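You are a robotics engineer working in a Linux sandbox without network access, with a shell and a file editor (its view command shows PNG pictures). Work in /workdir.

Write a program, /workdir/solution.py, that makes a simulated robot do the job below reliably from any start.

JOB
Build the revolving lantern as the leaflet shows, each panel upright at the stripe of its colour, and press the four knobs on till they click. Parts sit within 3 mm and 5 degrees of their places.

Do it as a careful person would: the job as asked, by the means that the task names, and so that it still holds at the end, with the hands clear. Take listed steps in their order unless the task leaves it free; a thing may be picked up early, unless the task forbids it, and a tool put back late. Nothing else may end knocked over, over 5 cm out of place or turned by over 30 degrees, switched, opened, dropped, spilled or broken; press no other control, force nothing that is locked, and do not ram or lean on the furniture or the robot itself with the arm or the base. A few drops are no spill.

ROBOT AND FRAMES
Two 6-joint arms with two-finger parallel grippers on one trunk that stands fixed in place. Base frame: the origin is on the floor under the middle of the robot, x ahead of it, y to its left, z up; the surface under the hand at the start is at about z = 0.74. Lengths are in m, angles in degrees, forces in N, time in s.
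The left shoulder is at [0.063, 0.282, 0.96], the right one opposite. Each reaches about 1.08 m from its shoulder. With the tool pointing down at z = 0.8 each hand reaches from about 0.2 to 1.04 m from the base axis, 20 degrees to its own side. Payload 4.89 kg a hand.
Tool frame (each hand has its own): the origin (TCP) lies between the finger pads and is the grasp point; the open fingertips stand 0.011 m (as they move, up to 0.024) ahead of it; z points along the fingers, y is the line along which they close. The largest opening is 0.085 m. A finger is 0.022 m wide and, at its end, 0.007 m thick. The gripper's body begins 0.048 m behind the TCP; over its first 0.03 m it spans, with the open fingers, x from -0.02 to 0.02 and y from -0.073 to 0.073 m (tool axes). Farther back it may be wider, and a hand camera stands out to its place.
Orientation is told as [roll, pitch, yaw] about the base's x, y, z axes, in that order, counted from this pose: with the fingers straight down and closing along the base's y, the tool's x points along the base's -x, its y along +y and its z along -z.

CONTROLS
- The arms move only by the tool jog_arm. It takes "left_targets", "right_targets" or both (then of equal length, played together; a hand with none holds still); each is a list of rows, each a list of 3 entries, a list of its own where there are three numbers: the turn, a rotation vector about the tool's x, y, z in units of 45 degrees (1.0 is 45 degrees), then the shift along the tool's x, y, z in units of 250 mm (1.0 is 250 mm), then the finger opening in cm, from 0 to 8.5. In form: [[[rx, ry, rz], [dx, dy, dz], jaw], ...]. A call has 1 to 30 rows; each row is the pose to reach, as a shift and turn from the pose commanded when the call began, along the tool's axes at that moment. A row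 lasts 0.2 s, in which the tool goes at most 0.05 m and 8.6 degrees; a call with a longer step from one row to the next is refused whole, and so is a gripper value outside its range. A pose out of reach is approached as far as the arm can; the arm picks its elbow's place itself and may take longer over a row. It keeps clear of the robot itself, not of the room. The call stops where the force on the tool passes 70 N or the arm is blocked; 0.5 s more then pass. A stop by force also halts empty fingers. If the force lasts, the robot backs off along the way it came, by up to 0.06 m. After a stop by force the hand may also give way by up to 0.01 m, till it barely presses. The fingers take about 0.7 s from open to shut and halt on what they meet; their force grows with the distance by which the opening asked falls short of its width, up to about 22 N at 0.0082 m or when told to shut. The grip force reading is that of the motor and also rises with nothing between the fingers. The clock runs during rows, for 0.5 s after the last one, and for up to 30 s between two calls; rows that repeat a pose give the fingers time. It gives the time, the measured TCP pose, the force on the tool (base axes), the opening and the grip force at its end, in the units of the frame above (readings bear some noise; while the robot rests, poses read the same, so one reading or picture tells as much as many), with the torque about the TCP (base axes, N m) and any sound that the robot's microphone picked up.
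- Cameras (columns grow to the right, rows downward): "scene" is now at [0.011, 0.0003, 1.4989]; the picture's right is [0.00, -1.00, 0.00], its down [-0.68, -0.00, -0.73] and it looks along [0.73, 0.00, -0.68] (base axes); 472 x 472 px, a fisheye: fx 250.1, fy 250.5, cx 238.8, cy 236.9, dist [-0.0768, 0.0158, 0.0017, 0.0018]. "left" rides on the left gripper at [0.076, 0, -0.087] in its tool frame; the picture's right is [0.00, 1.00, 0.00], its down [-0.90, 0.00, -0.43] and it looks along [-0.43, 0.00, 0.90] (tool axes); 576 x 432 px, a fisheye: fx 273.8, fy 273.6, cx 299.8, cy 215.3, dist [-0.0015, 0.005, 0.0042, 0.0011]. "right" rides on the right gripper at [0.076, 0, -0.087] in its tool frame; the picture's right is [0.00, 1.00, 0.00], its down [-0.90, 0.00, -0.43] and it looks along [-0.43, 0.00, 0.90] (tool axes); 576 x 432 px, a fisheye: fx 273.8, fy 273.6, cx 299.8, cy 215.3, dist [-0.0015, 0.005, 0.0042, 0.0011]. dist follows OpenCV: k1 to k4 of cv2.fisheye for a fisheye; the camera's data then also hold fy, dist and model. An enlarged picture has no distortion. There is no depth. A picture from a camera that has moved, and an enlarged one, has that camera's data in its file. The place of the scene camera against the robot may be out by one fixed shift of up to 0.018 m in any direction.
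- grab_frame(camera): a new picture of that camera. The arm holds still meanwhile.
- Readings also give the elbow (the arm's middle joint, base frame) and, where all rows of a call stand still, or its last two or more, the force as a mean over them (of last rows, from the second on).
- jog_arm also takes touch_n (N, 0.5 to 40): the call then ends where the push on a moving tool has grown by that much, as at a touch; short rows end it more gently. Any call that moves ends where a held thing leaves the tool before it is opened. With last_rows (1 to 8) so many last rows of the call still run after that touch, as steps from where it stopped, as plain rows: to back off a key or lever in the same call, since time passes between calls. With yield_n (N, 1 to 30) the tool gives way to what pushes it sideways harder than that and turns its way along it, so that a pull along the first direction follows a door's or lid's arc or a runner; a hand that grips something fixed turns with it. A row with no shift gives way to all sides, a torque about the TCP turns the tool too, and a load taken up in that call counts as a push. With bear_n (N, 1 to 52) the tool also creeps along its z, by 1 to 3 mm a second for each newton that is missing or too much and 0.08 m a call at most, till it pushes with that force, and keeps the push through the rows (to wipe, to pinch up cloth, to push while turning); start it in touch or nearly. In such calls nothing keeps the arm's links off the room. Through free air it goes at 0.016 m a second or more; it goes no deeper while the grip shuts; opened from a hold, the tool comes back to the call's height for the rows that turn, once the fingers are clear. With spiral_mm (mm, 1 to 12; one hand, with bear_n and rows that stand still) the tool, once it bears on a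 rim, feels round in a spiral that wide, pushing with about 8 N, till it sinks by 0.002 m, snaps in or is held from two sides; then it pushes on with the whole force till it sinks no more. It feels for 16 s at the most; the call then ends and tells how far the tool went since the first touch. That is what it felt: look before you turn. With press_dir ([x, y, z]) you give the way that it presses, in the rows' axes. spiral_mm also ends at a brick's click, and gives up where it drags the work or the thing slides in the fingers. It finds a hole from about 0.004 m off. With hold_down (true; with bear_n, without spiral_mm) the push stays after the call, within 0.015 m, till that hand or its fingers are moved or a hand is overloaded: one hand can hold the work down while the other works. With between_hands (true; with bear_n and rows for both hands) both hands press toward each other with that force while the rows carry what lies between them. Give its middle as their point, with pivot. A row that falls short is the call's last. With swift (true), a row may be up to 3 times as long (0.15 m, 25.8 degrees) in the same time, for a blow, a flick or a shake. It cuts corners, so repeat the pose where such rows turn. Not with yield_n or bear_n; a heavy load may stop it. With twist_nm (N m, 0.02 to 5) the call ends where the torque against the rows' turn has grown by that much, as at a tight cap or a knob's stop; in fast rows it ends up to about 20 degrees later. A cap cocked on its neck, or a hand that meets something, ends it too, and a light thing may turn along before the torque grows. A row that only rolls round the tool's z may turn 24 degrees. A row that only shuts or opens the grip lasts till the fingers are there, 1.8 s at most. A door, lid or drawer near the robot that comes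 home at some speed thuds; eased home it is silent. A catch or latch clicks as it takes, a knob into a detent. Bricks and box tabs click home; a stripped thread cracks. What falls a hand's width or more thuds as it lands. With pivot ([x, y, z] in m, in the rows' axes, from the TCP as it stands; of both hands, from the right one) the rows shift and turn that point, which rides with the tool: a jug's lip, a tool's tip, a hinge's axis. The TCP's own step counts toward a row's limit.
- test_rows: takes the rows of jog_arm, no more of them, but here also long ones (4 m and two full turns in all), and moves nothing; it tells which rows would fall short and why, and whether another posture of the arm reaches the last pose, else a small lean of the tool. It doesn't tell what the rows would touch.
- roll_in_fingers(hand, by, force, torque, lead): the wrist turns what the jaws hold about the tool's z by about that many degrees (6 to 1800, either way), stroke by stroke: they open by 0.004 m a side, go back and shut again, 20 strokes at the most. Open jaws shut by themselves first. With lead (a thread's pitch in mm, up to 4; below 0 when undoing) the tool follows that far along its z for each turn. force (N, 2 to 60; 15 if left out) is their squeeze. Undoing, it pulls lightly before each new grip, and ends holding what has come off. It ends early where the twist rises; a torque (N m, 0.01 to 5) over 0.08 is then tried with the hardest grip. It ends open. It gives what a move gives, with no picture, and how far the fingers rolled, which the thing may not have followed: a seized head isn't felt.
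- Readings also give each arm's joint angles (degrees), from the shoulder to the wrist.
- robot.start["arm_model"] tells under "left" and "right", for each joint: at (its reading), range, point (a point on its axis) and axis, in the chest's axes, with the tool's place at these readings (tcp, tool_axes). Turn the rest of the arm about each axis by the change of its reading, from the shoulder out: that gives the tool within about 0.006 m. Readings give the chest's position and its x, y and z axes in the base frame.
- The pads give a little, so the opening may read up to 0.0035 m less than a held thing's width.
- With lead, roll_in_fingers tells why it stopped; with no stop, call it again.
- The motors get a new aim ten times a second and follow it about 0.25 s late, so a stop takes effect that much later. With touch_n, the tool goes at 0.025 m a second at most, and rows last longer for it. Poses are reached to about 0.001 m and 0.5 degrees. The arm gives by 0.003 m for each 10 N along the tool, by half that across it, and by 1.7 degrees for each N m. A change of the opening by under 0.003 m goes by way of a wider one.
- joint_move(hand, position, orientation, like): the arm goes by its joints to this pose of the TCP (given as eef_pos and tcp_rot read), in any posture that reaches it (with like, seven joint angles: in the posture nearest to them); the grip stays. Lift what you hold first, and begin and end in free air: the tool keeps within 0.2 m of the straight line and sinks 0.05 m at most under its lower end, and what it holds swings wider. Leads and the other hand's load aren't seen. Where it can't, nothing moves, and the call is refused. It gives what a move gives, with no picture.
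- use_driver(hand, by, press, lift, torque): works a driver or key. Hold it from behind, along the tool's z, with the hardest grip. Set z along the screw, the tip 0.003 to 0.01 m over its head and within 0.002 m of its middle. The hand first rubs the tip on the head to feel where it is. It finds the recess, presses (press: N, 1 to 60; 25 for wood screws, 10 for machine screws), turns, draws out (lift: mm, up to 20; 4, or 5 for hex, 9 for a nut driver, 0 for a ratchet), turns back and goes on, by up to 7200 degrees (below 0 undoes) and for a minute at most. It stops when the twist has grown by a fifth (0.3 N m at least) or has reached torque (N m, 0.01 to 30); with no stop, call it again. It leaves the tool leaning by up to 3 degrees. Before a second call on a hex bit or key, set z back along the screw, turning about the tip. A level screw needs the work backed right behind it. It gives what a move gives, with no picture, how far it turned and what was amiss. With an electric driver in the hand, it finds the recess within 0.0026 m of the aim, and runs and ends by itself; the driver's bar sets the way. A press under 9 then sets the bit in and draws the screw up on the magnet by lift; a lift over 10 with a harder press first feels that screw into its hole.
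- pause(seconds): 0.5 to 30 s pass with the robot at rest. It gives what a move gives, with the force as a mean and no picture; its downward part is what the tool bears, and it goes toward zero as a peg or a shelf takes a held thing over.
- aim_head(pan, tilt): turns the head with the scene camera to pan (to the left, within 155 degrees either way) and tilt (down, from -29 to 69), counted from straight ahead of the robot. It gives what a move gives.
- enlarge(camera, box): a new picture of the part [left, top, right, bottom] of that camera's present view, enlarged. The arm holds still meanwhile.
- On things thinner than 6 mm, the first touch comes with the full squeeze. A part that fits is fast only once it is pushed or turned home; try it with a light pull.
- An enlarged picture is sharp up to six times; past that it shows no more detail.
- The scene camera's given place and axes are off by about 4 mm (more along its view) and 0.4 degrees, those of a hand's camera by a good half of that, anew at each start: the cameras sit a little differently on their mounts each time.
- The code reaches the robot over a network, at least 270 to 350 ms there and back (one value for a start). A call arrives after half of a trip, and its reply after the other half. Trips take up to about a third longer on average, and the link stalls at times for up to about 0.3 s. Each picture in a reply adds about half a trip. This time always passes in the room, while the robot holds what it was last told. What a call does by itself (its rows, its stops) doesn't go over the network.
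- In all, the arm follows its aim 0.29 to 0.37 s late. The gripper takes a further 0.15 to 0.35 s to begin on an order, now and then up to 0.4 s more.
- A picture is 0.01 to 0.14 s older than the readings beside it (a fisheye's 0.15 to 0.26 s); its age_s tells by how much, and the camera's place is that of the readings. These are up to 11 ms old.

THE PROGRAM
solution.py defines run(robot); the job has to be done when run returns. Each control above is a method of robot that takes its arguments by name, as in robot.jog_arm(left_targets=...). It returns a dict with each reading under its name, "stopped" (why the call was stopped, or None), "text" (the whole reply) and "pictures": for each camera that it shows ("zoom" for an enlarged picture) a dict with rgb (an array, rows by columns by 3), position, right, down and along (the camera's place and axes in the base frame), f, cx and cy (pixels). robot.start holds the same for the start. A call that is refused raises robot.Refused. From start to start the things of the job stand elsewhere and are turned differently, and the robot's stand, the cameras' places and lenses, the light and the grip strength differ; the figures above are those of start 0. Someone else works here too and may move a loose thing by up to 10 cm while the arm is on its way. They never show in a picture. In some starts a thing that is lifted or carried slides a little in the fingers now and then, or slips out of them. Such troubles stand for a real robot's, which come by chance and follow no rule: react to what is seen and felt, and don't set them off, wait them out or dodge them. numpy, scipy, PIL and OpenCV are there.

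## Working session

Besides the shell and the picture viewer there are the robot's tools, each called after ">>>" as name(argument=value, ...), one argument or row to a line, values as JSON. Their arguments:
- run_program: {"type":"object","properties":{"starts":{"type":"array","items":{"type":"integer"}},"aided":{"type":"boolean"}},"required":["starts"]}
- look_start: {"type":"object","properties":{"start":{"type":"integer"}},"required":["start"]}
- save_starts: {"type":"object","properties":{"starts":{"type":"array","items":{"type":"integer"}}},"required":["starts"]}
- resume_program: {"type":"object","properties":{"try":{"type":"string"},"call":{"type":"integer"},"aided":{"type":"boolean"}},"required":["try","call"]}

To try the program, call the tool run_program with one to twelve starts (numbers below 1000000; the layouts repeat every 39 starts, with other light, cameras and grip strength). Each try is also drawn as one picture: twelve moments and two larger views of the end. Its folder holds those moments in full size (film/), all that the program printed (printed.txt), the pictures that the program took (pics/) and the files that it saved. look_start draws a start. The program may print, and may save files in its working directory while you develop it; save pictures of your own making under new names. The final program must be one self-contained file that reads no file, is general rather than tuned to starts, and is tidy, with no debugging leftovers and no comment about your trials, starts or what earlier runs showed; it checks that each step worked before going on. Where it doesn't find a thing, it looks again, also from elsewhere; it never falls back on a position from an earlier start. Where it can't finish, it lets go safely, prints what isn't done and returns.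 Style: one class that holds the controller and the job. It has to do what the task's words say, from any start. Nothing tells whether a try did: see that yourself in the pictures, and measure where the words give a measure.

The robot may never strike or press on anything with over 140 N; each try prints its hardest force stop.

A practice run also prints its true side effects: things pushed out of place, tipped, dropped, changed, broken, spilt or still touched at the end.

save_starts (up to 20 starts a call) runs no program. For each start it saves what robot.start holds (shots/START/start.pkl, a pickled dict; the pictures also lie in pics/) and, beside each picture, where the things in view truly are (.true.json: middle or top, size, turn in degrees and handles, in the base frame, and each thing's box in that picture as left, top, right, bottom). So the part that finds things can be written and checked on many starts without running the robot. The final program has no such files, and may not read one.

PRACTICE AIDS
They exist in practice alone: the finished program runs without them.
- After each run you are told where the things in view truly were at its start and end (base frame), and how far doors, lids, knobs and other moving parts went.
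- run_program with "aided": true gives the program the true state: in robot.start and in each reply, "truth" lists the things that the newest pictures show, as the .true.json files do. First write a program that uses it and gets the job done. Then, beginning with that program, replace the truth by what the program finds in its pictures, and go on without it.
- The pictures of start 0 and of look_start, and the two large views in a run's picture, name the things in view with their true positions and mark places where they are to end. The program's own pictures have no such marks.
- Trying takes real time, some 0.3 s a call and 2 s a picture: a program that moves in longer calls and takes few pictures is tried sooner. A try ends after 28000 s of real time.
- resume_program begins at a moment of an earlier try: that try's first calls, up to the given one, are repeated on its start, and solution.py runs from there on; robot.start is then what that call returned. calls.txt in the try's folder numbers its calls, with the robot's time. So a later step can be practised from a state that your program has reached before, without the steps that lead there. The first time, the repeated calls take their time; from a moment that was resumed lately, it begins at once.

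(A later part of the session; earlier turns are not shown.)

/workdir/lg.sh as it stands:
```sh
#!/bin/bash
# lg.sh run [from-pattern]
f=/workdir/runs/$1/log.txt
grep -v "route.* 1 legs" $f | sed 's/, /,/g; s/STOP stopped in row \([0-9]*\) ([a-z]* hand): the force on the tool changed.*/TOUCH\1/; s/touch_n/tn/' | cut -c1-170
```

```bash
cd /workdir && head -c 29000 src/e_builder.py
```

```text
# -------------------------------------------------------------------------------------- builder

class LanternBuilder:
    """The controller and the job. A step that goes wrong raises RuntimeError."""

    def __init__(self, robot):
        self.robot = robot
        self.readings = start = dict(robot.start)
        self.lens = start["pictures"]
        self.shoulder = {hand: start["chest position"] + np.dot(
            start["arm_model"][hand]["point"][0], start["chest axes"]) for hand in HANDS}
        self.aim = {hand: self.tool(hand) for hand in HANDS}
        self.jaw = dict.fromkeys(HANDS, WIDE_OPEN)
        self.mount_error = dict.fromkeys(HANDS, np.eye(4))
        self.load = dict.fromkeys(HANDS)
        self.table = 0.74
        self.fixtures = placed(pose_at(self.table * Z), [block((550, 1300), 800, (0, 190))])
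        self.things = {}
        self.built = {}
        self.homes = {}
        for kind in ("floor", "post block", "rack", "frame", "drum", "candle"):
            self.add_thing(kind, kind)
        for k in range(4):
            self.add_thing(f"knob {k}", "knob")
            self.add_thing(f"post {k}", "post", "post block", (0, POST_SLOTS[k], 11), -90)
            self.add_thing(f"panel {k}", "panel", "rack", (PANEL_SLOTS[k], 0, 8))

    # ---------------------------------------------------------------------------- what is where

    def add_thing(self, name, kind, holder=None, position=(0, 0, 0), yaw=0):
        self.things[name] = Record(kind=kind, pose=pose_at(np.array(position) * MM, yaw),
                                   holder=holder, colour=None)

    def contents(self, holder):
        return [name for name, thing in self.things.items() if thing.holder == holder]

    def relocate(self, name, pose):
        """Notes a thing's new pose; what stands in it goes along."""
        change = pose @ inverse(self.things[name].pose)
        for other in [name, *self.contents(name)]:
            self.things[other].pose = change @ self.things[other].pose

    def solids(self, names):
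        return [solid for name in names for solid in
                placed(self.things[name].pose, SHAPES[self.things[name].kind].solids)]

    def outline(self, names):
        return np.concatenate([carry(self.things[name].pose, SHAPES[self.things[name].kind].skeleton)
                               for name in names])

    def obstacles(self, left_out=(), extra=()):
        names = [name for name in self.things if name not in left_out]
        table = placed(pose_at(self.table * Z), [block((500, 1400), 900, (-50, 0))])
        return Record(solids=self.solids(names) + self.fixtures + table + list(extra),
                      points=self.outline(names))

    def seat(self, place):
        """Where a part belongs, given how the floor and the posts that guide it stand."""
        floor = self.things["floor"].pose
        if not place.posts:
            return floor @ place.seat
        top = POST_TOP * MM * Z
        drawn = np.array([carry(floor @ POST_PLACES[k].seat, top) for k in place.posts])
        real = np.array([carry(self.things[name].pose, top) for name in self.guides(place)])
        arms = drawn - drawn.mean(0)
        turn = np.cross(arms, real - drawn)[:, 2].sum() / ((arms ** 2).sum() + 1e-9)
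        return shifted(floor @ place.seat @ pose_at(yaw=np.degrees(turn)),
                       (real - drawn).mean(0) * (1, 1, 0))

    def guides(self, place):
        return [self.built[POST_PLACES[k].title] for k in place.posts]

    # ------------------------------------------------------------------------------------ moving

    def tool(self, hand):
        return tool_at(self.readings[f"{hand}_eef_pos"], *self.readings[f"{hand}_tcp_rot"][::-1])

    def gap(self, hand):
        return float(np.clip(self.readings[f"{hand}_finger_gap"], 0, WIDE_OPEN))

    def posture(self, hand, pose):
        return arm_posture(self.shoulder[hand], SIDE[hand], pose)

    def take_readings(self, reply):
        self.readings.update(reply)
        for hand, load in self.load.items():
            if load:
                self.things[load.name].pose = self.tool(hand) @ load.in_hand

    def jog(self, hand, poses, **options):
        """Takes a tool through poses, one a row; tells whether it was stopped on the way."""
        for first in range(0, len(poses), 30):
            chunk = poses[first:first + 30]
            rows = [[(Rotation.from_matrix(step[:3, :3]).as_rotvec(degrees=True) / 45).tolist(),
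                     (step[:3, 3] / 0.25).tolist(), self.jaw[hand] * 100]
                    for step in inverse(self.aim[hand]) @ np.array(chunk)]
            self.take_readings(self.robot.jog_arm(**{f"{hand}_targets": rows}, **options))
            tool, stopped = self.tool(hand), bool(self.readings["stopped"])
            strayed = gap_between(chunk[-1], tool) > 0.005 or turn_between(chunk[-1], tool) > 2
            self.aim[hand] = between(chunk[-1], tool, 1 if stopped or strayed else 0.4)
            self.check_load(hand)
            if stopped:
                return True
        return False

    def check_load(self, hand):
        load = self.load[hand]
        if load and self.gap(hand) < 0.4 * load.width:
            self.load[hand] = None
            raise RuntimeError(f"{load.name} slipped out of the fingers")

    def glide(self, hand, goal, way=None):
        """Goes through free air, straight or along the way that a function of 0 to 1 gives."""
        start = self.aim[hand]
        way = way or (lambda share: between(start, goal, share))
        turn = sum(turn_between(way(share), way(share + 0.25)) for share in (0, 0.25, 0.5, 0.75))
        count = int(np.ceil(max(gap_between(start, goal) / 0.025, turn / 4.5))) + 1
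        shares = (1 - np.cos(np.linspace(0, np.pi, count + 1)[1:])) / 2
        if self.jog(hand, [way(share) for share in shares] + [goal]):
            raise RuntimeError(f"the {hand} arm was stopped: {self.readings['stopped']}")

    def feel(self, hand, goal, force, pace=0.004):
        """Goes straight toward a pose by the pace a row; tells whether it touched on the way."""
        start = self.aim[hand]
        shares = np.linspace(0, 1, int(gap_between(start, goal) / pace) + 2)[1:]
        return self.jog(hand, [between(start, goal, share) for share in shares], touch_n=force)

    def settle(self, hand, goal, point):
        """Brings a point that rides with the tool as exactly over its goal as the arm can."""
        for _ in range(4):
            self.glide(hand, goal)
            if np.linalg.norm((carry(self.tool(hand), point) - carry(goal, point))[:2]) < 0.0004:
                return

    def set_jaw(self, hand, opening):
        self.jaw[hand] = min(opening, WIDE_OPEN)
        self.jog(hand, [self.aim[hand]])

    def body(self, opening, load=None):
        """What moves with a tool, in its frame; the pads' very tips may come close to things."""
        solids = gripper_solids(opening)
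        for pad in solids[:2]:
            pad.pose[2, 3] -= 0.004
        if load:
            solids += placed(load.in_hand, SHAPES[self.things[load.name].kind].solids)
        return Record(solids=solids, points=skeleton(solids, 0.012))

    def room(self, hand, pose, body, obstacles):
        """The least distance from an arm to the obstacles; below zero if it cannot be there."""
        arm = self.posture(hand, pose)
        if arm is None:
            return -1.0
        return min(distance(carry(pose, body.points), obstacles.solids).min(),
                   distance(carry(inverse(pose), obstacles.points), body.solids).min(),
                   distance(arm.links[12:], obstacles.solids).min() - LINK_RADIUS)

    def coordinates(self, hand, pose):
        """A tool's position and angles, with the yaw counted the way its wrist has to turn."""
        angles, arm = tool_angles(pose), self.posture(hand, pose)
        if arm is not None:
            angles[0] = arm.heading + arm.turn + wrap(angles[0] - arm.heading - arm.turn)
        return np.r_[pose[:3, 3], angles]

    def route(self, hand, goal):
        """The stops of a clear way to a pose; it runs above the things wherever the arm can."""
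        load, other = self.load[hand], OTHER[hand]
        body = self.body(self.gap(hand), load)
        obstacles = self.obstacles([load.name] if load else [],
                                   placed(self.tool(other), gripper_solids(self.gap(other))))
        ends = np.array([self.coordinates(hand, pose) for pose in (self.aim[hand], goal)])

        def room_at(stop):
            return self.room(hand, tool_at(stop[:3], *stop[3:]), body, obstacles)

        def is_clear(first, second):
            length = np.linalg.norm(second[:3] - first[:3]) + 0.003 * abs(second - first)[3:].sum()
            share = 0
            while share < 1:
                stop = first + share * (second - first)
                room = room_at(stop)
                away = np.linalg.norm(ends[:, :3] - stop[:3], axis=1)
                if room < min(0.018, *(end_rooms - 0.003 + 0.15 * away)):
                    return False
                share += np.clip(room, 0.006, 0.04) / (length + 1e-6)
            return True

        end_rooms = np.array([room_at(end) for end in ends])
        under = -carry(goal, body.points)[:, 2].min() + goal[2, 3]
        clear_height = self.table + TALLEST + under
        stops = [*ends] + [np.r_[end[0] - back, end[1], height, end[3:]] for end in ends
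                           for back in (0, 0.04, 0.1) for height in (end[2], clear_height + 0.025)]
        random = np.random.default_rng(0)
        for _ in range(120):
            stop = ends[0] + np.clip(random.uniform(-0.3, 1.3), 0, 1) * (ends[1] - ends[0])
            stops.append(stop + np.r_[random.uniform((-0.25, -0.2, -0.02), (0.1, 0.2, 0.2)), 0, 0, 0])
        stops = np.array([stop for k, stop in enumerate(stops)
                          if k < 2 or self.posture(hand, tool_at(stop[:3], *stop[3:]))])
        low = np.clip((clear_height + 0.02 - stops[:, 2]) / 0.04, 0, 1)
        steps = stops[:, None] - stops
        costs = (np.linalg.norm(steps[..., :3], axis=2) + 0.05
                 + np.linalg.norm(steps[..., :2], axis=2) * 2 * np.maximum(low[:, None], low))
        cleared = set()
        for _ in range(400):
            before = dijkstra(costs, indices=1, return_predecessors=True)[1]
            path = [0]
            while path[-1] >= 0 and path[-1] != 1:
                path.append(before[path[-1]])
            if path[-1] < 0:
                break
            for first, second in set(zip(path, path[1:])) - cleared:
                if first > 1 and room_at(stops[first]) < 0.005:
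                    costs[first] = costs[:, first] = np.inf
                elif not is_clear(stops[first], stops[second]):
                    costs[first, second] = costs[second, first] = np.inf
                else:
                    cleared.add((first, second))
            if cleared.issuperset(zip(path, path[1:])):
                return stops[path]
        raise RuntimeError(f"there is no clear way for the {hand} hand")

    def travel(self, hand, goal):
        if gap_between(self.aim[hand], goal) < 0.004 and turn_between(self.aim[hand], goal) < 2:
            return
        for stop in self.route(hand, goal)[1:]:
            start = self.coordinates(hand, self.aim[hand])
            start[3] = stop[3] + wrap(start[3] - stop[3]) if abs(stop - start)[3] > 350 else start[3]

            def way(share, start=start, stop=stop):
                mixed = start + share * (stop - start)
                return tool_at(mixed[:3], *mixed[3:])

            self.glide(hand, way(1), way)

    def station(self, hand):
        """Sends an empty hand to where it is out of the way and sees the lantern from the side."""
        bearing = -SIDE[hand] * 42
        floor = self.things["floor"].pose[:3, 3]
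        self.travel(hand, tool_at(floor + carry(pose_at(yaw=bearing), (-0.29, 0, 0.33)), bearing, -35))
        if self.jaw[hand] < WIDE_OPEN:
            self.set_jaw(hand, WIDE_OPEN)

    # ------------------------------------------------------------------------------------ seeing

    def look(self, hands, points=None):
        """Shots from the hands' cameras, enlarged to take in the points, or else wide ones."""
        self.take_readings(self.robot.pause(seconds=0.5))
        shots = []
        for hand in hands:
            lens, tool = self.lens[hand], self.tool(hand)
            size = np.array(lens["rgb"].shape[1::-1])
            corner, side = np.array([lens["cx"] - 165, 0]), 330
            if points is not None:
                rays = unit(carry(inverse(tool @ CAMERA_MOUNT), points))
                pixels = (lens["cx"], lens["cy"]) + lens["f"] * unit(rays[:, :2]) * np.arccos(rays[:, 2:])
                low, high = np.clip([pixels.min(0) - 12, pixels.max(0) + 12], 0, size)
                side = int(np.clip((high - low).max(), 96, 400))
                corner = np.clip((low + high - side) / 2, 0, size - side)
            box = [int(edge) for edge in (*corner, *corner + side)]
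            picture = self.robot.enlarge(camera=hand, box=box)["pictures"]["zoom"]
            solids = (placed(tool, gripper_solids(self.gap(hand))[:-3]) + placed(
                self.tool(OTHER[hand]), gripper_solids(self.gap(OTHER[hand]))))
            shots.append(make_shot(picture, tool, self.mount_error[hand], solids))
        return shots

    def fit(self, name, shots, spread=None, pivot=None):
        """Measures a thing near where it is thought to be."""
        thing = self.things[name]
        others = self.solids(other for other in self.things if other != name)
        for shot in shots:
            shot.blockers = shot.hands + others
        return fit_shape(SHAPES[thing.kind], thing.pose, shots, spread or STANDING[thing.kind], pivot)

    def confirm(self, name, shots, spread=None):
        """Notes a thing's measured pose if it is about where it is thought to be."""
        fit = self.fit(name, shots, spread)
        if fit.match > GOOD_MATCH:
            self.relocate(name, fit.pose)
        return fit.match > GOOD_MATCH

    def overviews(self, spots):
        """Wide shots of the table, from above each spot and from above its mirror image."""
        shots = []
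        for hand in HANDS:
            self.set_jaw(hand, WIDE_OPEN)
            self.park(OTHER[hand])
            for x, y in spots:
                self.travel(hand, tool_at((x, SIDE[hand] * y, self.table + 0.4), 0, -8))
                shots += self.look([hand])
                add_colours(shots[-1], self.table)
        return shots

    def park(self, hand):
        self.travel(hand, tool_at((0.55, SIDE[hand] * 0.42, self.table + 0.36)))

    def search(self, name, shots):
        """Looks for a thing all over the table, first by its colours and then by its edges."""
        kind, last = self.things[name].kind, self.things[name].pose
        others = self.solids(other for other, thing in self.things.items()
                             if name not in (other, thing.holder))
        found = []
        for score, pose in search_table(SHAPES[kind], shots, self.table, 7 if kind == "knob" else 3):
            if score < 0.3 or distance(pose[None, :3, 3] + 0.005 * Z, others)[0] < 0.003:
                continue
            for yaw in (0, 90) if kind == "rack" else (0,):
                self.relocate(name, pose @ pose_at(yaw=wrap(yaw_of(pose) + yaw, 180) - yaw_of(pose))
                              if yaw else pose)
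                fit = self.fit(name, shots)
                self.relocate(name, fit.pose)
                matches = [fit.match] + [self.fit(part, shots).match for part in self.contents(name)]
                if fit.match > GOOD_MATCH:
                    found.append((score * np.mean(matches), fit.pose))
        merit, pose = max(found, key=lambda entry: entry[0], default=(0, last))
        self.relocate(name, pose if merit > 0.35 else last)
        return merit > 0.35

    def survey(self):
        """Finds all things that stand on the table or in a holder; gives those that it cannot."""
        for spots in OVERVIEW_SPOTS:
            shots = self.overviews(spots)
            loose = [name for name, thing in self.things.items() if thing.holder is None]
            missing = [name for name in loose if not self.confirm(name, shots)]
            for name in missing:
                self.relocate(name, pose_at())
            missing = [name for name in missing if not self.search(name, shots)]
            missing += [name for holder in ("post block", "rack") for name in self.contents(holder)
                        if not self.confirm(name, shots)]
            if "rack" not in missing:
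                self.read_colours(shots)
            if not missing:
                break
        return missing

    def read_colours(self, shots):
        """Tells the panels in the rack apart by the colour along their upper edges."""
        names = [name for name in self.contents("rack") if self.things[name].colour is None]
        edge = np.array(list(product((0,), range(-55, 56, 10), (126, 128, 130)))) * MM
        shown = [{colour: sum(sample(shot.open * shot.colours[colour], project(
            shot, carry(self.things[name].pose, edge))).sum() for shot in shots)
                  for colour in STRIPES} for name in names]
        best = max(permutations(STRIPES, len(names)),
                   key=lambda colours: sum(seen[c] for seen, c in zip(shown, colours)))
        for name, colour in zip(names, best):
            self.things[name].colour = colour

    def floor_views(self, hand):
        """Tool poses from which a camera sees the floor in many ways, for its calibration."""
        middle = carry(self.things["floor"].pose, FLOOR_TOP * MM * Z)
        bearing = np.degrees(np.arctan2(*(middle - self.shoulder[hand])[1::-1]))
        body, obstacles = self.body(WIDE_OPEN), self.obstacles()
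        side = SIDE[hand]
        for swing, lean, spin, right, down, least in CALIBRATION_VIEWS:
            axes = tool_at((0, 0, 0), bearing - side * swing, -lean) @ pose_at(yaw=side * spin)
            ray = unit(np.array([*np.tan(np.radians([side * right, down])), 1]))
            for length in np.arange(least, 0.5, 0.02):
                pose = shifted(axes, middle - carry(axes @ CAMERA_MOUNT, length * ray))
                if self.room(hand, pose, body, obstacles) > 0.015:
                    yield pose
                    break

    def calibrate(self):
        """Finds the floor, and on its stripes how each hand's camera sits on its mount."""
        for spots in OVERVIEW_SPOTS:
            score, floor = search_table(SHAPES["floor"], self.overviews(spots[1:]), self.table, 1)[0]
            if score < 0.4:
                continue
            self.relocate("floor", floor)
            views = []
            for hand in HANDS[::-1]:
                self.park(OTHER[hand])
                for pose in self.floor_views(hand):
                    self.travel(hand, pose)
                    views.append((hand, *self.look([hand], self.outline(["floor"]))))
            floor, errors, misfit = solve_mounts(floor, views)
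            if misfit < 0.0008:
                self.mount_error, self.table = errors, floor[2, 3]
                self.relocate("floor", floor)
                return
        raise RuntimeError("the lantern's floor was not found")

    # ---------------------------------------------------------------------------------- planning

    def stances(self, hand, kit, pose, rise):
        """The grips in which a hand reaches a part at a pose, and can lift it and draw back."""
        for grip in kit.grips:
            tool = pose @ grip.pose
            poses = (tool, shifted(tool, rise * Z), backed(tool, STAND_OFF))
            arms = [self.posture(hand, poses[1])]
            arms += [self.posture(hand, other) for other in poses[::2]] if arms[0] else []
            if all(arms) and min(arm.reach_left for arm in arms) > 0.008:
                stretch = max(0, 1 - min(arm.reach_left for arm in arms) / 0.04)
                turn = max(abs(arm.turn) for arm in arms)
                if turn < 164:
                    yield Record(hand=hand, grip=grip, poses=poses, tightness=None, effort=(
                        (grip.tilt / 35) ** 2 + 2 * stretch ** 2 + 0.4 * (turn / 180) ** 2))

    def tightness(self, stance, body, obstacles):
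        if stance.tightness is None:
            room = min(self.room(stance.hand, pose, body, obstacles) for pose in stance.poses)
            stance.tightness = 6 * max(0, 1 - room / 0.014) ** 2 if room > 0.0015 else np.inf
        return stance.tightness

    def plan(self, names, seat=None, kit=None):
        """The easiest way to take one of the parts and, if a seat is given, to set it there."""
        kind = self.things[names[0]].kind
        kit, period = kit or HANDLING[kind], SHAPES[kind].period or 1
        offers = []
        for hand in HANDS:
            sets = [] if seat is None else list(self.stances(hand, kit, seat, kit.entry + HOVER))
            for name in names:
                rise = 0 if seat is None else self.lift_out(name)
                for take in self.stances(hand, kit, self.things[name].pose, rise):
                    take.poses = take.poses[::2]
                    offers += [(take.effort + put.effort, name, take, put)
                               for put in ([take] if seat is None else sets)
                               if put.grip.style == take.grip.style
                               and (put.grip.yaw - take.grip.yaw) % period == 0]
        wide, narrow = self.body(kit.opening), self.body(kit.width + RELEASE)
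        obstacles, best, least = self.obstacles(), None, np.inf
        for effort, name, take, put in sorted(offers, key=lambda offer: offer[0]):
            if effort >= least:
                break
            cost = effort + self.tightness(take, wide, obstacles)
            if cost < least and seat is not None:
                cost += self.tightness(put, narrow, self.obstacles([name]) if put.tightness is None else None)
            if cost < least:
                least, best = cost, Record(name=name, hand=take.hand, kit=kit, grip=take.grip.pose,
                                           turn=pose_at(yaw=put.grip.yaw - take.grip.yaw), cost=cost)
        return best

    def lift_out(self, name):
        """How far a part has to rise to come clear of what it stands in."""
        thing = self.things[name]
        kit = HANDLING[thing.kind]
        return (kit.entry if thing.holder == "floor" else kit.sunk) + 0.012

    # ---------------------------------------------------------------------------------- handling

    def approach(self, plan):
        """Brings the open fingers to a thing, after a last look at it and its holder."""
        hand, thing = plan.hand, self.things[plan.name]
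        self.station(OTHER[hand])
        self.travel(hand, backed(thing.pose @ plan.grip, STAND_OFF))
        self.set_jaw(hand, WIDE_OPEN)
        names = [name for name in (thing.holder, plan.name) if name]
        shots = self.look([hand], self.outline(names))
        if not all(self.confirm(name, shots) for name in names):
            raise RuntimeError(f"{plan.name} is not where it was")
        self.set_jaw(hand, plan.kit.opening)
        goal = thing.pose @ plan.grip
        self.glide(hand, backed(goal, STAND_OFF - 0.015))
        if self.feel(hand, goal, 5):
            self.glide(hand, backed(self.aim[hand], STAND_OFF))
            raise RuntimeError(f"something is in the way of {plan.name}")

    def grasp(self, plan):
        self.approach(plan)
        self.settle(plan.hand, self.things[plan.name].pose @ plan.grip, (0, 0, 0))
        self.set_jaw(plan.hand, 0)
        if not 0.4 * plan.kit.width < self.gap(plan.hand) < plan.kit.width + 0.004:
            self.let_go(plan.hand, plan.kit.opening)
            raise RuntimeError(f"the fingers missed {plan.name}")

    def let_go(self, hand, opening):
        self.load[hand] = None
        self.set_jaw(hand, opening)
        self.feel(hand, backed(self.aim[hand], 0.035), 8)
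        self.glide(hand, backed(self.aim[hand], STAND_OFF - 0.035))

    def pick_up(self, plan):
        self.grasp(plan)
        thing, rise = self.things[plan.name], self.lift_out(plan.name)
        self.load[plan.hand] = Record(name=plan.name, in_hand=inverse(plan.grip), width=plan.kit.width)
        thing.holder = None
        self.feel(plan.hand, shifted(self.aim[plan.hand], rise * thing.pose[:3, 2]), 15)

    def measure(self, plan, place):
        """Measures the lantern and the part in the hand; gives the tool's pose for its seat."""
        load = self.load[plan.hand]
        shots = self.look(HANDS, self.outline(["floor", plan.name, *self.guides(place)]))
        self.check_load(plan.hand)
        if not self.confirm("floor", shots):
            raise RuntimeError("the lantern is not where it was")
        for name in self.guides(place):
            self.confirm(name, shots, (0.7, 0.7, 0, 0.3, 0.3, 2))
        fit = self.fit(plan.name, shots, IN_HAND, self.tool(plan.hand))
        if fit.match > GOOD_MATCH:
            load.in_hand = inverse(self.tool(plan.hand)) @ fit.pose
        return self.seat(place) @ plan.turn @ inverse(load.in_hand)

    def insert(self, plan, place):
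        """Lines the held part up over its place, feels it in and lowers it to its seat."""
        hand, entry = plan.hand, plan.kit.entry
        seated = self.seat(place) @ plan.turn @ plan.grip
        self.travel(hand, shifted(seated, (entry + HOVER) * Z))
        self.glide(hand, shifted(self.measure(plan, place), (entry + 0.006) * Z))
        for peck in PECKS:
            seated = shifted(self.measure(plan, place), np.array([*peck, 0]) * MM)
            self.settle(hand, shifted(seated, (entry + 0.003) * Z), self.load[hand].in_hand[:3, 3])
            if not self.feel(hand, shifted(seated, (entry - 0.005) * Z), 2.5, 0.001):
                break
            self.glide(hand, shifted(self.aim[hand], 0.006 * Z))
        else:
            raise RuntimeError(f"{plan.name} does not go into its place")
        for force in (4, 6, 9):
            if self.feel(hand, shifted(seated, 0.003 * Z), force):
                continue
            self.feel(hand, shifted(seated, -0.02 * Z), 5, 0.001)
            break

    def verify(self, name, place):
        """Whether a part sits in its place."""
        thing = self.things[name]
        shots = self.look(HANDS, self.outline(["floor", name]))
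        self.confirm("floor", shots)
        if not self.confirm(name, shots, SEATED):
            return False
        seat = self.seat(place)
        period = SHAPES[thing.kind].period
        twist = wrap(yaw_of(thing.pose) - yaw_of(seat), period) if period else 0
        return gap_between(thing.pose, seat) < 0.0025 and max(lean_of(thing.pose), abs(twist)) < 4

    def mount(self, place):
        names = [name for name, thing in self.things.items() if name not in self.built.values()
                 and (thing.kind, thing.colour) == (place.kind, place.colour)]
        plan = self.plan(names, self.seat(place))
        if plan is None:
            raise RuntimeError(f"no hand can bring the {place.title} to its place")
        self.pick_up(plan)
        self.insert(plan, place)
        self.things[plan.name].holder = "floor"
        self.let_go(plan.hand, plan.kit.width + RELEASE)
        self.set_jaw(plan.hand, WIDE_OPEN)
        self.verify(plan.name, place)
        self.built[place.title] = plan.name

    def prepare(self):
        self.calibrate()
        self.survey()
        floor = self.things["floor"].pose
        self.fixtures = placed(floor, [block((240, 400), 280, (0, 340))])
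        self.homes = {name: self.things[name].pose for name in ("floor", "rack")}
```

```bash
cd /workdir && tail -c +29001 src/e_builder.py; ls runs runs/013_start0 | head -120
```

```text
runs:
002_start1
003_start0
004_start0
005_start0
006_start0
007_start11
007_start15
007_start17
007_start2
007_start3
007_start9
008_start0
009_start0
010_start0
011_start0
012_start0
013_start0

runs/013_start0:
calls.txt
end_0148.pkl
film
film.png
fit_0081_candle.jpg
fit_0094_candle.jpg
fit_0094_floor.jpg
fit_0098_candle.jpg
fit_0098_floor.jpg
fit_0109_candle.jpg
fit_0109_floor.jpg
fit_0118_drum.jpg
fit_0130_drum.jpg
fit_0130_floor.jpg
fit_0134_drum.jpg
fit_0134_floor.jpg
fit_0147_drum.jpg
fit_0147_floor.jpg
log.txt
look_0005.pkl
look_0010.pkl
look_0013.pkl
look_0016.pkl
look_0020.pkl
look_0023.pkl
look_0027.pkl
look_0031.pkl
look_0034.pkl
look_0038.pkl
look_0041.pkl
look_0045.pkl
look_0048.pkl
look_0052.pkl
look_0056.pkl
look_0059.pkl
look_0064.pkl
look_0067.pkl
look_0072.pkl
look_0075.pkl
look_0081.pkl
look_0095.pkl
look_0099.pkl
look_0110.pkl
look_0118.pkl
look_0131.pkl
look_0135.pkl
look_0148.pkl
pics
printed.txt
solution.py
state_0075.pkl
state_0110.pkl
```

View /workdir/start0/pics/000_scene.png

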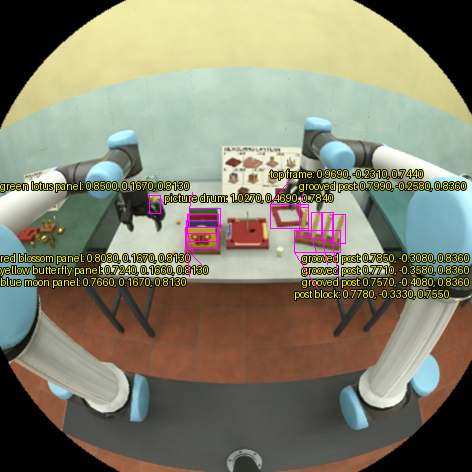

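```bash
cd /workdir && ls pics runs/00[2-4]*/pics | head -80; cat runs/013_start0/printed.txt; ./lg.sh 013_start0 | sed -n '/MOUNT candle/,$p' | head -120
```

```text
pics:
leaf.png
m.png

runs/002_start1/pics:
000_left.json
000_left.png
000_right.json
000_right.png
000_scene.json
000_scene.png

runs/003_start0/pics:
000_left.json
000_left.png
000_right.json
000_right.png
000_scene.json
000_scene.png
001_zoom.json
001_zoom.png
002_zoom.json
002_zoom.png
003_zoom.json
003_zoom.png
004_zoom.json
004_zoom.png
005_zoom.json
005_zoom.png
006_zoom.json
006_zoom.png
007_zoom.json
007_zoom.png
008_zoom.json
008_zoom.png
009_zoom.json
009_zoom.png
010_zoom.json
010_zoom.png

runs/004_start0/pics:
000_left.json
000_left.png
000_right.json
000_right.png
000_scene.json
000_scene.png
005_zoom.json
005_zoom.png
009_zoom.json
009_zoom.png
013_zoom.json
013_zoom.png
017_zoom.json
017_zoom.png
020_zoom.json
020_zoom.png
024_zoom.json
024_zoom.png
027_zoom.json
027_zoom.png
028_zoom.json
028_zoom.png
030_zoom.json
030_zoom.png
033_zoom.json
033_zoom.png
037_zoom.json
037_zoom.png
== MOUNT candle call 75 t187.3
 plan ['candle'] ('candle','right',array([15.,10.,-0.]),array([0.0023,0.0006,0.0445]),-90,np.float64(0.94)) 6.7s
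   j76 t221.8 l n15  p[0.6084,0.1738,1.0695] r[0.0,-35.0,-41.7] F[0.0,-0.1,-0.6] T[-0.01,0.0,0.0] g0.0854  
  route right 2 legs 0.2s
   j77 t224.9 r n9  p[0.7197,-0.1472,0.97] r[-0.2,10.1,15.1] F[-0.5,-0.4,0.1] T[0.02,0.0,0.01] g0.0852  
   j78 t227.2 r n7  p[0.7194,-0.1493,0.8574] r[-0.2,10.1,15.0] F[0.0,0.5,0.2] T[0.06,0.01,-0.02] g0.0852  
   j79 t228.4 r n1  p[0.7194,-0.1493,0.8575] r[-0.2,10.0,15.0] F[0.3,-0.1,0.1] T[0.03,-0.03,0.02] g0.0852  
  fit candle @81 m0.90 d[-0.5,0.07,0.0,0.0,0.0,0.0] at[ 0.7041 -0.1516  0.7389] 0.3s
   j82 t232.4 r n1  p[0.7195,-0.1493,0.8576] r[0.2,9.9,15.1] F[-0.1,1.2,-0.2] T[0.01,0.02,-0.02] g0.0441  
   j83 t234.0 r n3  p[0.7165,-0.1474,0.8414] r[0.2,10.0,15.1] F[1.0,0.2,0.3] T[-0.02,0.03,0.02] g0.0441  
   j84 t238.0 r n15 {'tn': 5} p[0.7069,-0.1513,0.784] r[0.2,10.0,15.1] F[-0.7,-0.5,0.2] T[-0.04,-0.03,-0.02] g0.0441  
   j85 t239.6 r n3  p[0.707,-0.1511,0.7831] r[0.2,10.0,15.1] F[0.3,-0.9,0.9] T[-0.01,0.02,0.02] g0.0441  
   j86 t241.2 r n3  p[0.7071,-0.1511,0.7832] r[-0.2,10.0,14.6] F[0.1,0.0,-0.2] T[0.0,0.02,-0.03] g0.0441  
   j87 t242.8 r n3  p[0.7062,-0.1501,0.7833] r[-0.2,10.0,14.6] F[0.8,-0.2,0.9] T[0.01,-0.03,0.01] g0.0441  
   j88 t244.4 r n3  p[0.7062,-0.1501,0.7833] r[-0.2,10.0,15.1] F[1.1,0.2,0.1] T[0.01,-0.04,0.02] g0.0441  
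   j89 t246.1 r n1  p[0.7062,-0.1501,0.7833] r[-0.2,10.0,15.1] F[-0.1,0.3,-0.1] T[0.01,0.0,-0.02] g0.0237  
   j90 t247.9 r n4 {'tn': 15} p[0.7061,-0.1514,0.7951] r[-0.2,10.0,15.1] F[-0.7,0.0,-0.6] T[0.0,-0.01,-0.01] g0.0237  
  route right 2 legs 1.3s
   j91 t254.8 r n23  p[0.7143,-0.1286,0.8757] r[0.2,10.1,-74.9] F[-0.5,-0.7,0.5] T[0.0,-0.01,-0.01] g0.0237  
   j92 t257.4 r n8  p[0.8251,-0.0461,0.837] r[0.2,10.1,-74.9] F[-0.4,-0.3,0.1] T[0.01,-0.04,-0.01] g0.0237  
  fit floor @94 m0.97 d[0.11,0.31,0.0,0.0,0.0,0.08] at[ 0.8251 -0.0204  0.7389] 0.6s
  fit candle @94 m0.91 d[0.65,-0.29,1.85,0.02,-3.07,-0.03] at[ 0.8247 -0.045   0.7907] 0.3s
   j96 t262.6 r n3  p[0.8258,-0.0472,0.8214] r[-0.1,13.4,-75.0] F[0.8,0.2,0.2] T[-0.03,0.01,0.01] g0.0237  
  fit floor @98 m0.97 d[-0.26,0.28,0.0,0.0,0.0,0.03] at[ 0.8248 -0.0202  0.7389] 0.7s
  fit candle @98 m0.94 d[0.32,0.02,-0.07,-0.24,-0.05,-0.05] at[ 0.8246 -0.0434  0.7754] 0.3s
   j100 t267.8 r n3  p[0.826,-0.0464,0.8172] r[-0.2,12.9,-75.0] F[-0.3,0.4,-0.2] T[0.02,-0.03,-0.03] g0.0237  
   j101 t270.4 r n8 {'tn': 2.5} p[0.8264,-0.0468,0.8096] r[-0.2,13.1,-75.0] F[-0.8,2.2,0.4] T[0.1,0.03,0.01] g0.0237  
   j102 t271.6 r n1 {'tn': 4} p[0.8264,-0.0466,0.8052] r[-0.3,13.0,-75.0] F[0.1,1.8,0.4] T[0.03,0.01,0.0] g0.0237  
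   j103 t274.8 r n23 {'tn': 5} p[0.8263,-0.046,0.7972] r[-0.2,12.9,-75.0] F[0.5,0.9,0.8] T[0.04,-0.03,-0.03] g0.0237  TOUCH12
   j104 t276.8 r n1  p[0.8263,-0.046,0.7972] r[-0.2,12.9,-75.0] F[-0.1,0.2,0.2] T[-0.04,0.01,0.0] g0.0318  
   j105 t279.6 r n9 {'tn': 8} p[0.8281,-0.055,0.8318] r[-0.2,12.9,-75.0] F[-0.4,-0.5,0.0] T[-0.01,-0.02,0.03] g0.0318  
   j106 t281.3 r n4  p[0.8302,-0.0632,0.8705] r[-0.3,12.9,-75.0] F[0.1,-0.2,-0.3] T[0.02,0.0,0.03] g0.0318  
   j107 t283.3 r n1  p[0.8302,-0.0631,0.8704] r[-0.3,12.9,-75.0] F[0.1,0.2,0.2] T[0.03,0.02,-0.01] g0.0854  
  fit floor @109 m0.96 d[-0.11,-0.15,0.0,0.0,0.0,-0.04] at[ 0.8247 -0.0203  0.7389] 0.8s
  fit candle @109 m0.99 d[-0.41,0.09,-2.18,0.07,0.34,0.0] at[ 0.8251 -0.0424  0.749 ] 0.5s
 VERIFY candle False [0.42,0.96,-7.85,0.23,-0.02,-90.0]
== MOUNT drum call 110 t284.7
 plan ['drum'] ('drum','left',array([  0.,-18.,  0.]),array([-0.005 , 0.    , 0.0985]),-30,np.float64(2.79)) 3.5s
  route right 2 legs 0.6s
   j111 t293.7 r n7  p[0.8303,-0.0633,0.973] r[-0.3,12.9,-75.0] F[0.6,-0.4,-0.2] T[-0.03,-0.01,-0.01] g0.0854  
   j112 t300.7 r n30  p[0.6097,-0.2152,1.0682] r[0.3,-35.1,41.4] F[-1.2,0.3,-0.7] T[0.0,0.0,0.03] g0.0854  
   j113 t301.9 r n1  p[0.6097,-0.2152,1.0682] r[0.3,-35.1,41.9] F[0.0,1.3,0.4] T[0.0,-0.01,-0.02] g0.0854  
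  route left 2 legs 0.5s
   j114 t307.8 l n22  p[0.9949,0.4693,0.9713] r[-0.1,-18.0,0.2] F[0.1,-0.6,0.3] T[0.02,-0.02,0.0] g0.0854  
   j115 t309.8 l n5  p[0.9951,0.4671,0.9088] r[-0.1,-18.0,0.2] F[0.5,-0.2,-0.7] T[0.01,-0.01,0.01] g0.0854  
   j116 t310.9 l n1  p[0.9951,0.4671,0.909] r[-0.1,-18.0,0.2] F[-0.1,-0.5,0.0] T[0.0,-0.02,-0.02] g0.0854  
  fit drum @118 m0.96 d[1.39,1.87,0.0,0.0,0.0,0.0] at[1.0258 0.4686 0.7389] 0.3s
   j119 t315.0 l n1  p[0.9951,0.4671,0.909] r[-0.1,-18.0,0.2] F[-0.4,0.3,0.4] T[-0.02,-0.02,-0.03] g0.0341  
   j120 t316.6 l n3  p[1.0018,0.4692,0.8944] r[-0.1,-18.0,0.2] F[-1.0,0.4,-0.4] T[-0.01,0.01,-0.02] g0.0341  
   j121 t320.8 l n16 {'tn': 5} p[1.0211,0.4696,0.8374] r[-0.1,-18.0,0.2] F[0.0,-0.8,-0.1] T[0.01,-0.01,0.0] g0.0341  
   j122 t322.4 l n3  p[1.0199,0.4693,0.8376] r[0.4,-18.0,-0.3] F[0.1,-0.1,0.3] T[0.0,-0.01,0.03] g0.0341  
   j123 t324.0 l n3  p[1.021,0.4685,0.8369] r[0.3,-17.9,-0.3] F[0.4,0.4,0.4] T[-0.04,-0.04,-0.02] g0.0341  
   j124 t325.8 l n1  p[1.0209,0.4686,0.8372] r[-0.2,-18.0,-0.2] F[0.1,-0.6,0.2] T[0.03,0.03,-0.01] g0.0138  
   j125 t327.6 l n4 {'tn': 15} p[1.0209,0.4685,0.8486] r[-0.2,-17.9,-0.1] F[0.5,1.0,0.1] T[0.02,0.0,0.0] g0.0138  
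  route left 3 legs 0.6s
   j126 t331.4 l n11  p[0.9797,0.4683,1.0591] r[-0.2,-17.9,-0.1] F[0.8,-1.2,-0.7] T[0.0,-0.01,0.04] g0.0138  
   j127 t337.0 l n23  p[0.8218,-0.0193,1.0574] r[0.2,-18.1,-30.0] F[0.1,-1.2,-0.4] T[-0.01,0.01,0.02] g0.0138  
   j128 t339.0 l n5  p[0.8211,-0.0172,0.9949] r[0.2,-18.0,-29.9] F[-0.6,0.5,-0.6] T[0.02,0.01,0.0] g0.0138  
  fit floor @130 m0.96 d[0.49,0.43,0.0,0.0,0.0,0.02] at[ 0.8252 -0.0199  0.7389] 0.9s
  fit drum @130 m0.91 d[0.02,0.23,0.76,0.07,-0.04,-0.06] at[ 0.8258 -0.0195  0.8959] 0.7s
   j132 t344.9 l n3  p[0.821,-0.0172,0.9807] r[0.2,-18.0,-30.0] F[-0.2,0.0,-0.1] T[0.0,-0.01,0.0] g0.0138  
  fit floor @134 m0.96 d[0.28,-0.12,0.0,0.0,0.0,-0.03] at[ 0.8254 -0.02    0.7389] 0.9s
  fit drum @134 m0.92 d[-0.66,0.1,0.61,0.13,0.14,-0.06] at[ 0.8262 -0.0199  0.8813] 0.7s
   j136 t350.8 l n3  p[0.8198,-0.0171,0.9787] r[0.2,-18.0,-30.0] F[-0.5,0.0,0.3] T[0.01,-0.01,-0.01] g0.0138  
   j137 t352.4 l n3  p[0.8199,-0.0171,0.9785] r[0.2,-18.0,-29.9] F[0.0,0.0,0.1] T[0.03,-0.01,0.0] g0.0138  
   j138 t355.2 l n9 {'tn': 2.5} p[0.8205,-0.0176,0.9704] r[0.2,-18.0,-29.9] F[0.9,-0.3,-0.4] T[-0.03,-0.02,-0.04] g0.0138  
   j139 t360.2 l n20 {'tn': 4} p[0.8207,-0.0176,0.899] r[0.2,-18.1,-29.9] F[0.0,-0.3,0.8] T[-0.03,0.04,-0.02] g0.0138  TOUCH20
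   j140 t361.8 l n2 {'tn': 6} p[0.8205,-0.0176,0.899] r[0.3,-18.3,-30.5] F[-0.3,0.1,1.3] T[0.02,0.04,-0.02] g0.0138  TOUCH2
   j141 t363.5 l n2 {'tn': 9} p[0.8203,-0.0176,0.8989] r[0.2,-18.4,-29.9] F[-0.6,0.1,1.7] T[0.01,0.03,0.0] g0.0138  TOUCH2
   j142 t365.1 l n1  p[0.8204,-0.0176,0.899] r[-0.1,-17.9,-29.8] F[-0.1,-0.8,-0.4] T[0.01,-0.04,0.02] g0.0216  
   j143 t367.9 l n9 {'tn': 8} p[0.8106,-0.0126,0.9316] r[-0.1,-18.0,-29.8] F[-0.8,-0.4,0.2] T[0.01,0.01,0.0] g0.0216  
   j144 t369.7 l n4  p[0.799,-0.0057,0.97] r[-0.1,-18.0,-29.8] F[-0.5,0.5,0.3] T[0.01,0.01,0.0] g0.0216  
   j145 t371.6 l n1  p[0.799,-0.0058,0.9698] r[-0.1,-17.9,-29.8] F[-0.1,-0.2,-0.3] T[0.04,-0.01,0.01] g0.0852  
  fit floor @147 m0.95 d[0.05,0.06,0.0,0.0,0.0,-0.02] at[ 0.8255 -0.0199  0.7389] 0.8s
  fit drum @147 m0.94 d[-1.05,0.36,-0.35,-0.0,0.55,-0.01] at[ 0.8255 -0.0197  0.799 ] 0.5s
 VERIFY drum False [-0.03,0.2,8.12,0.04,0.25,-29.82]
```

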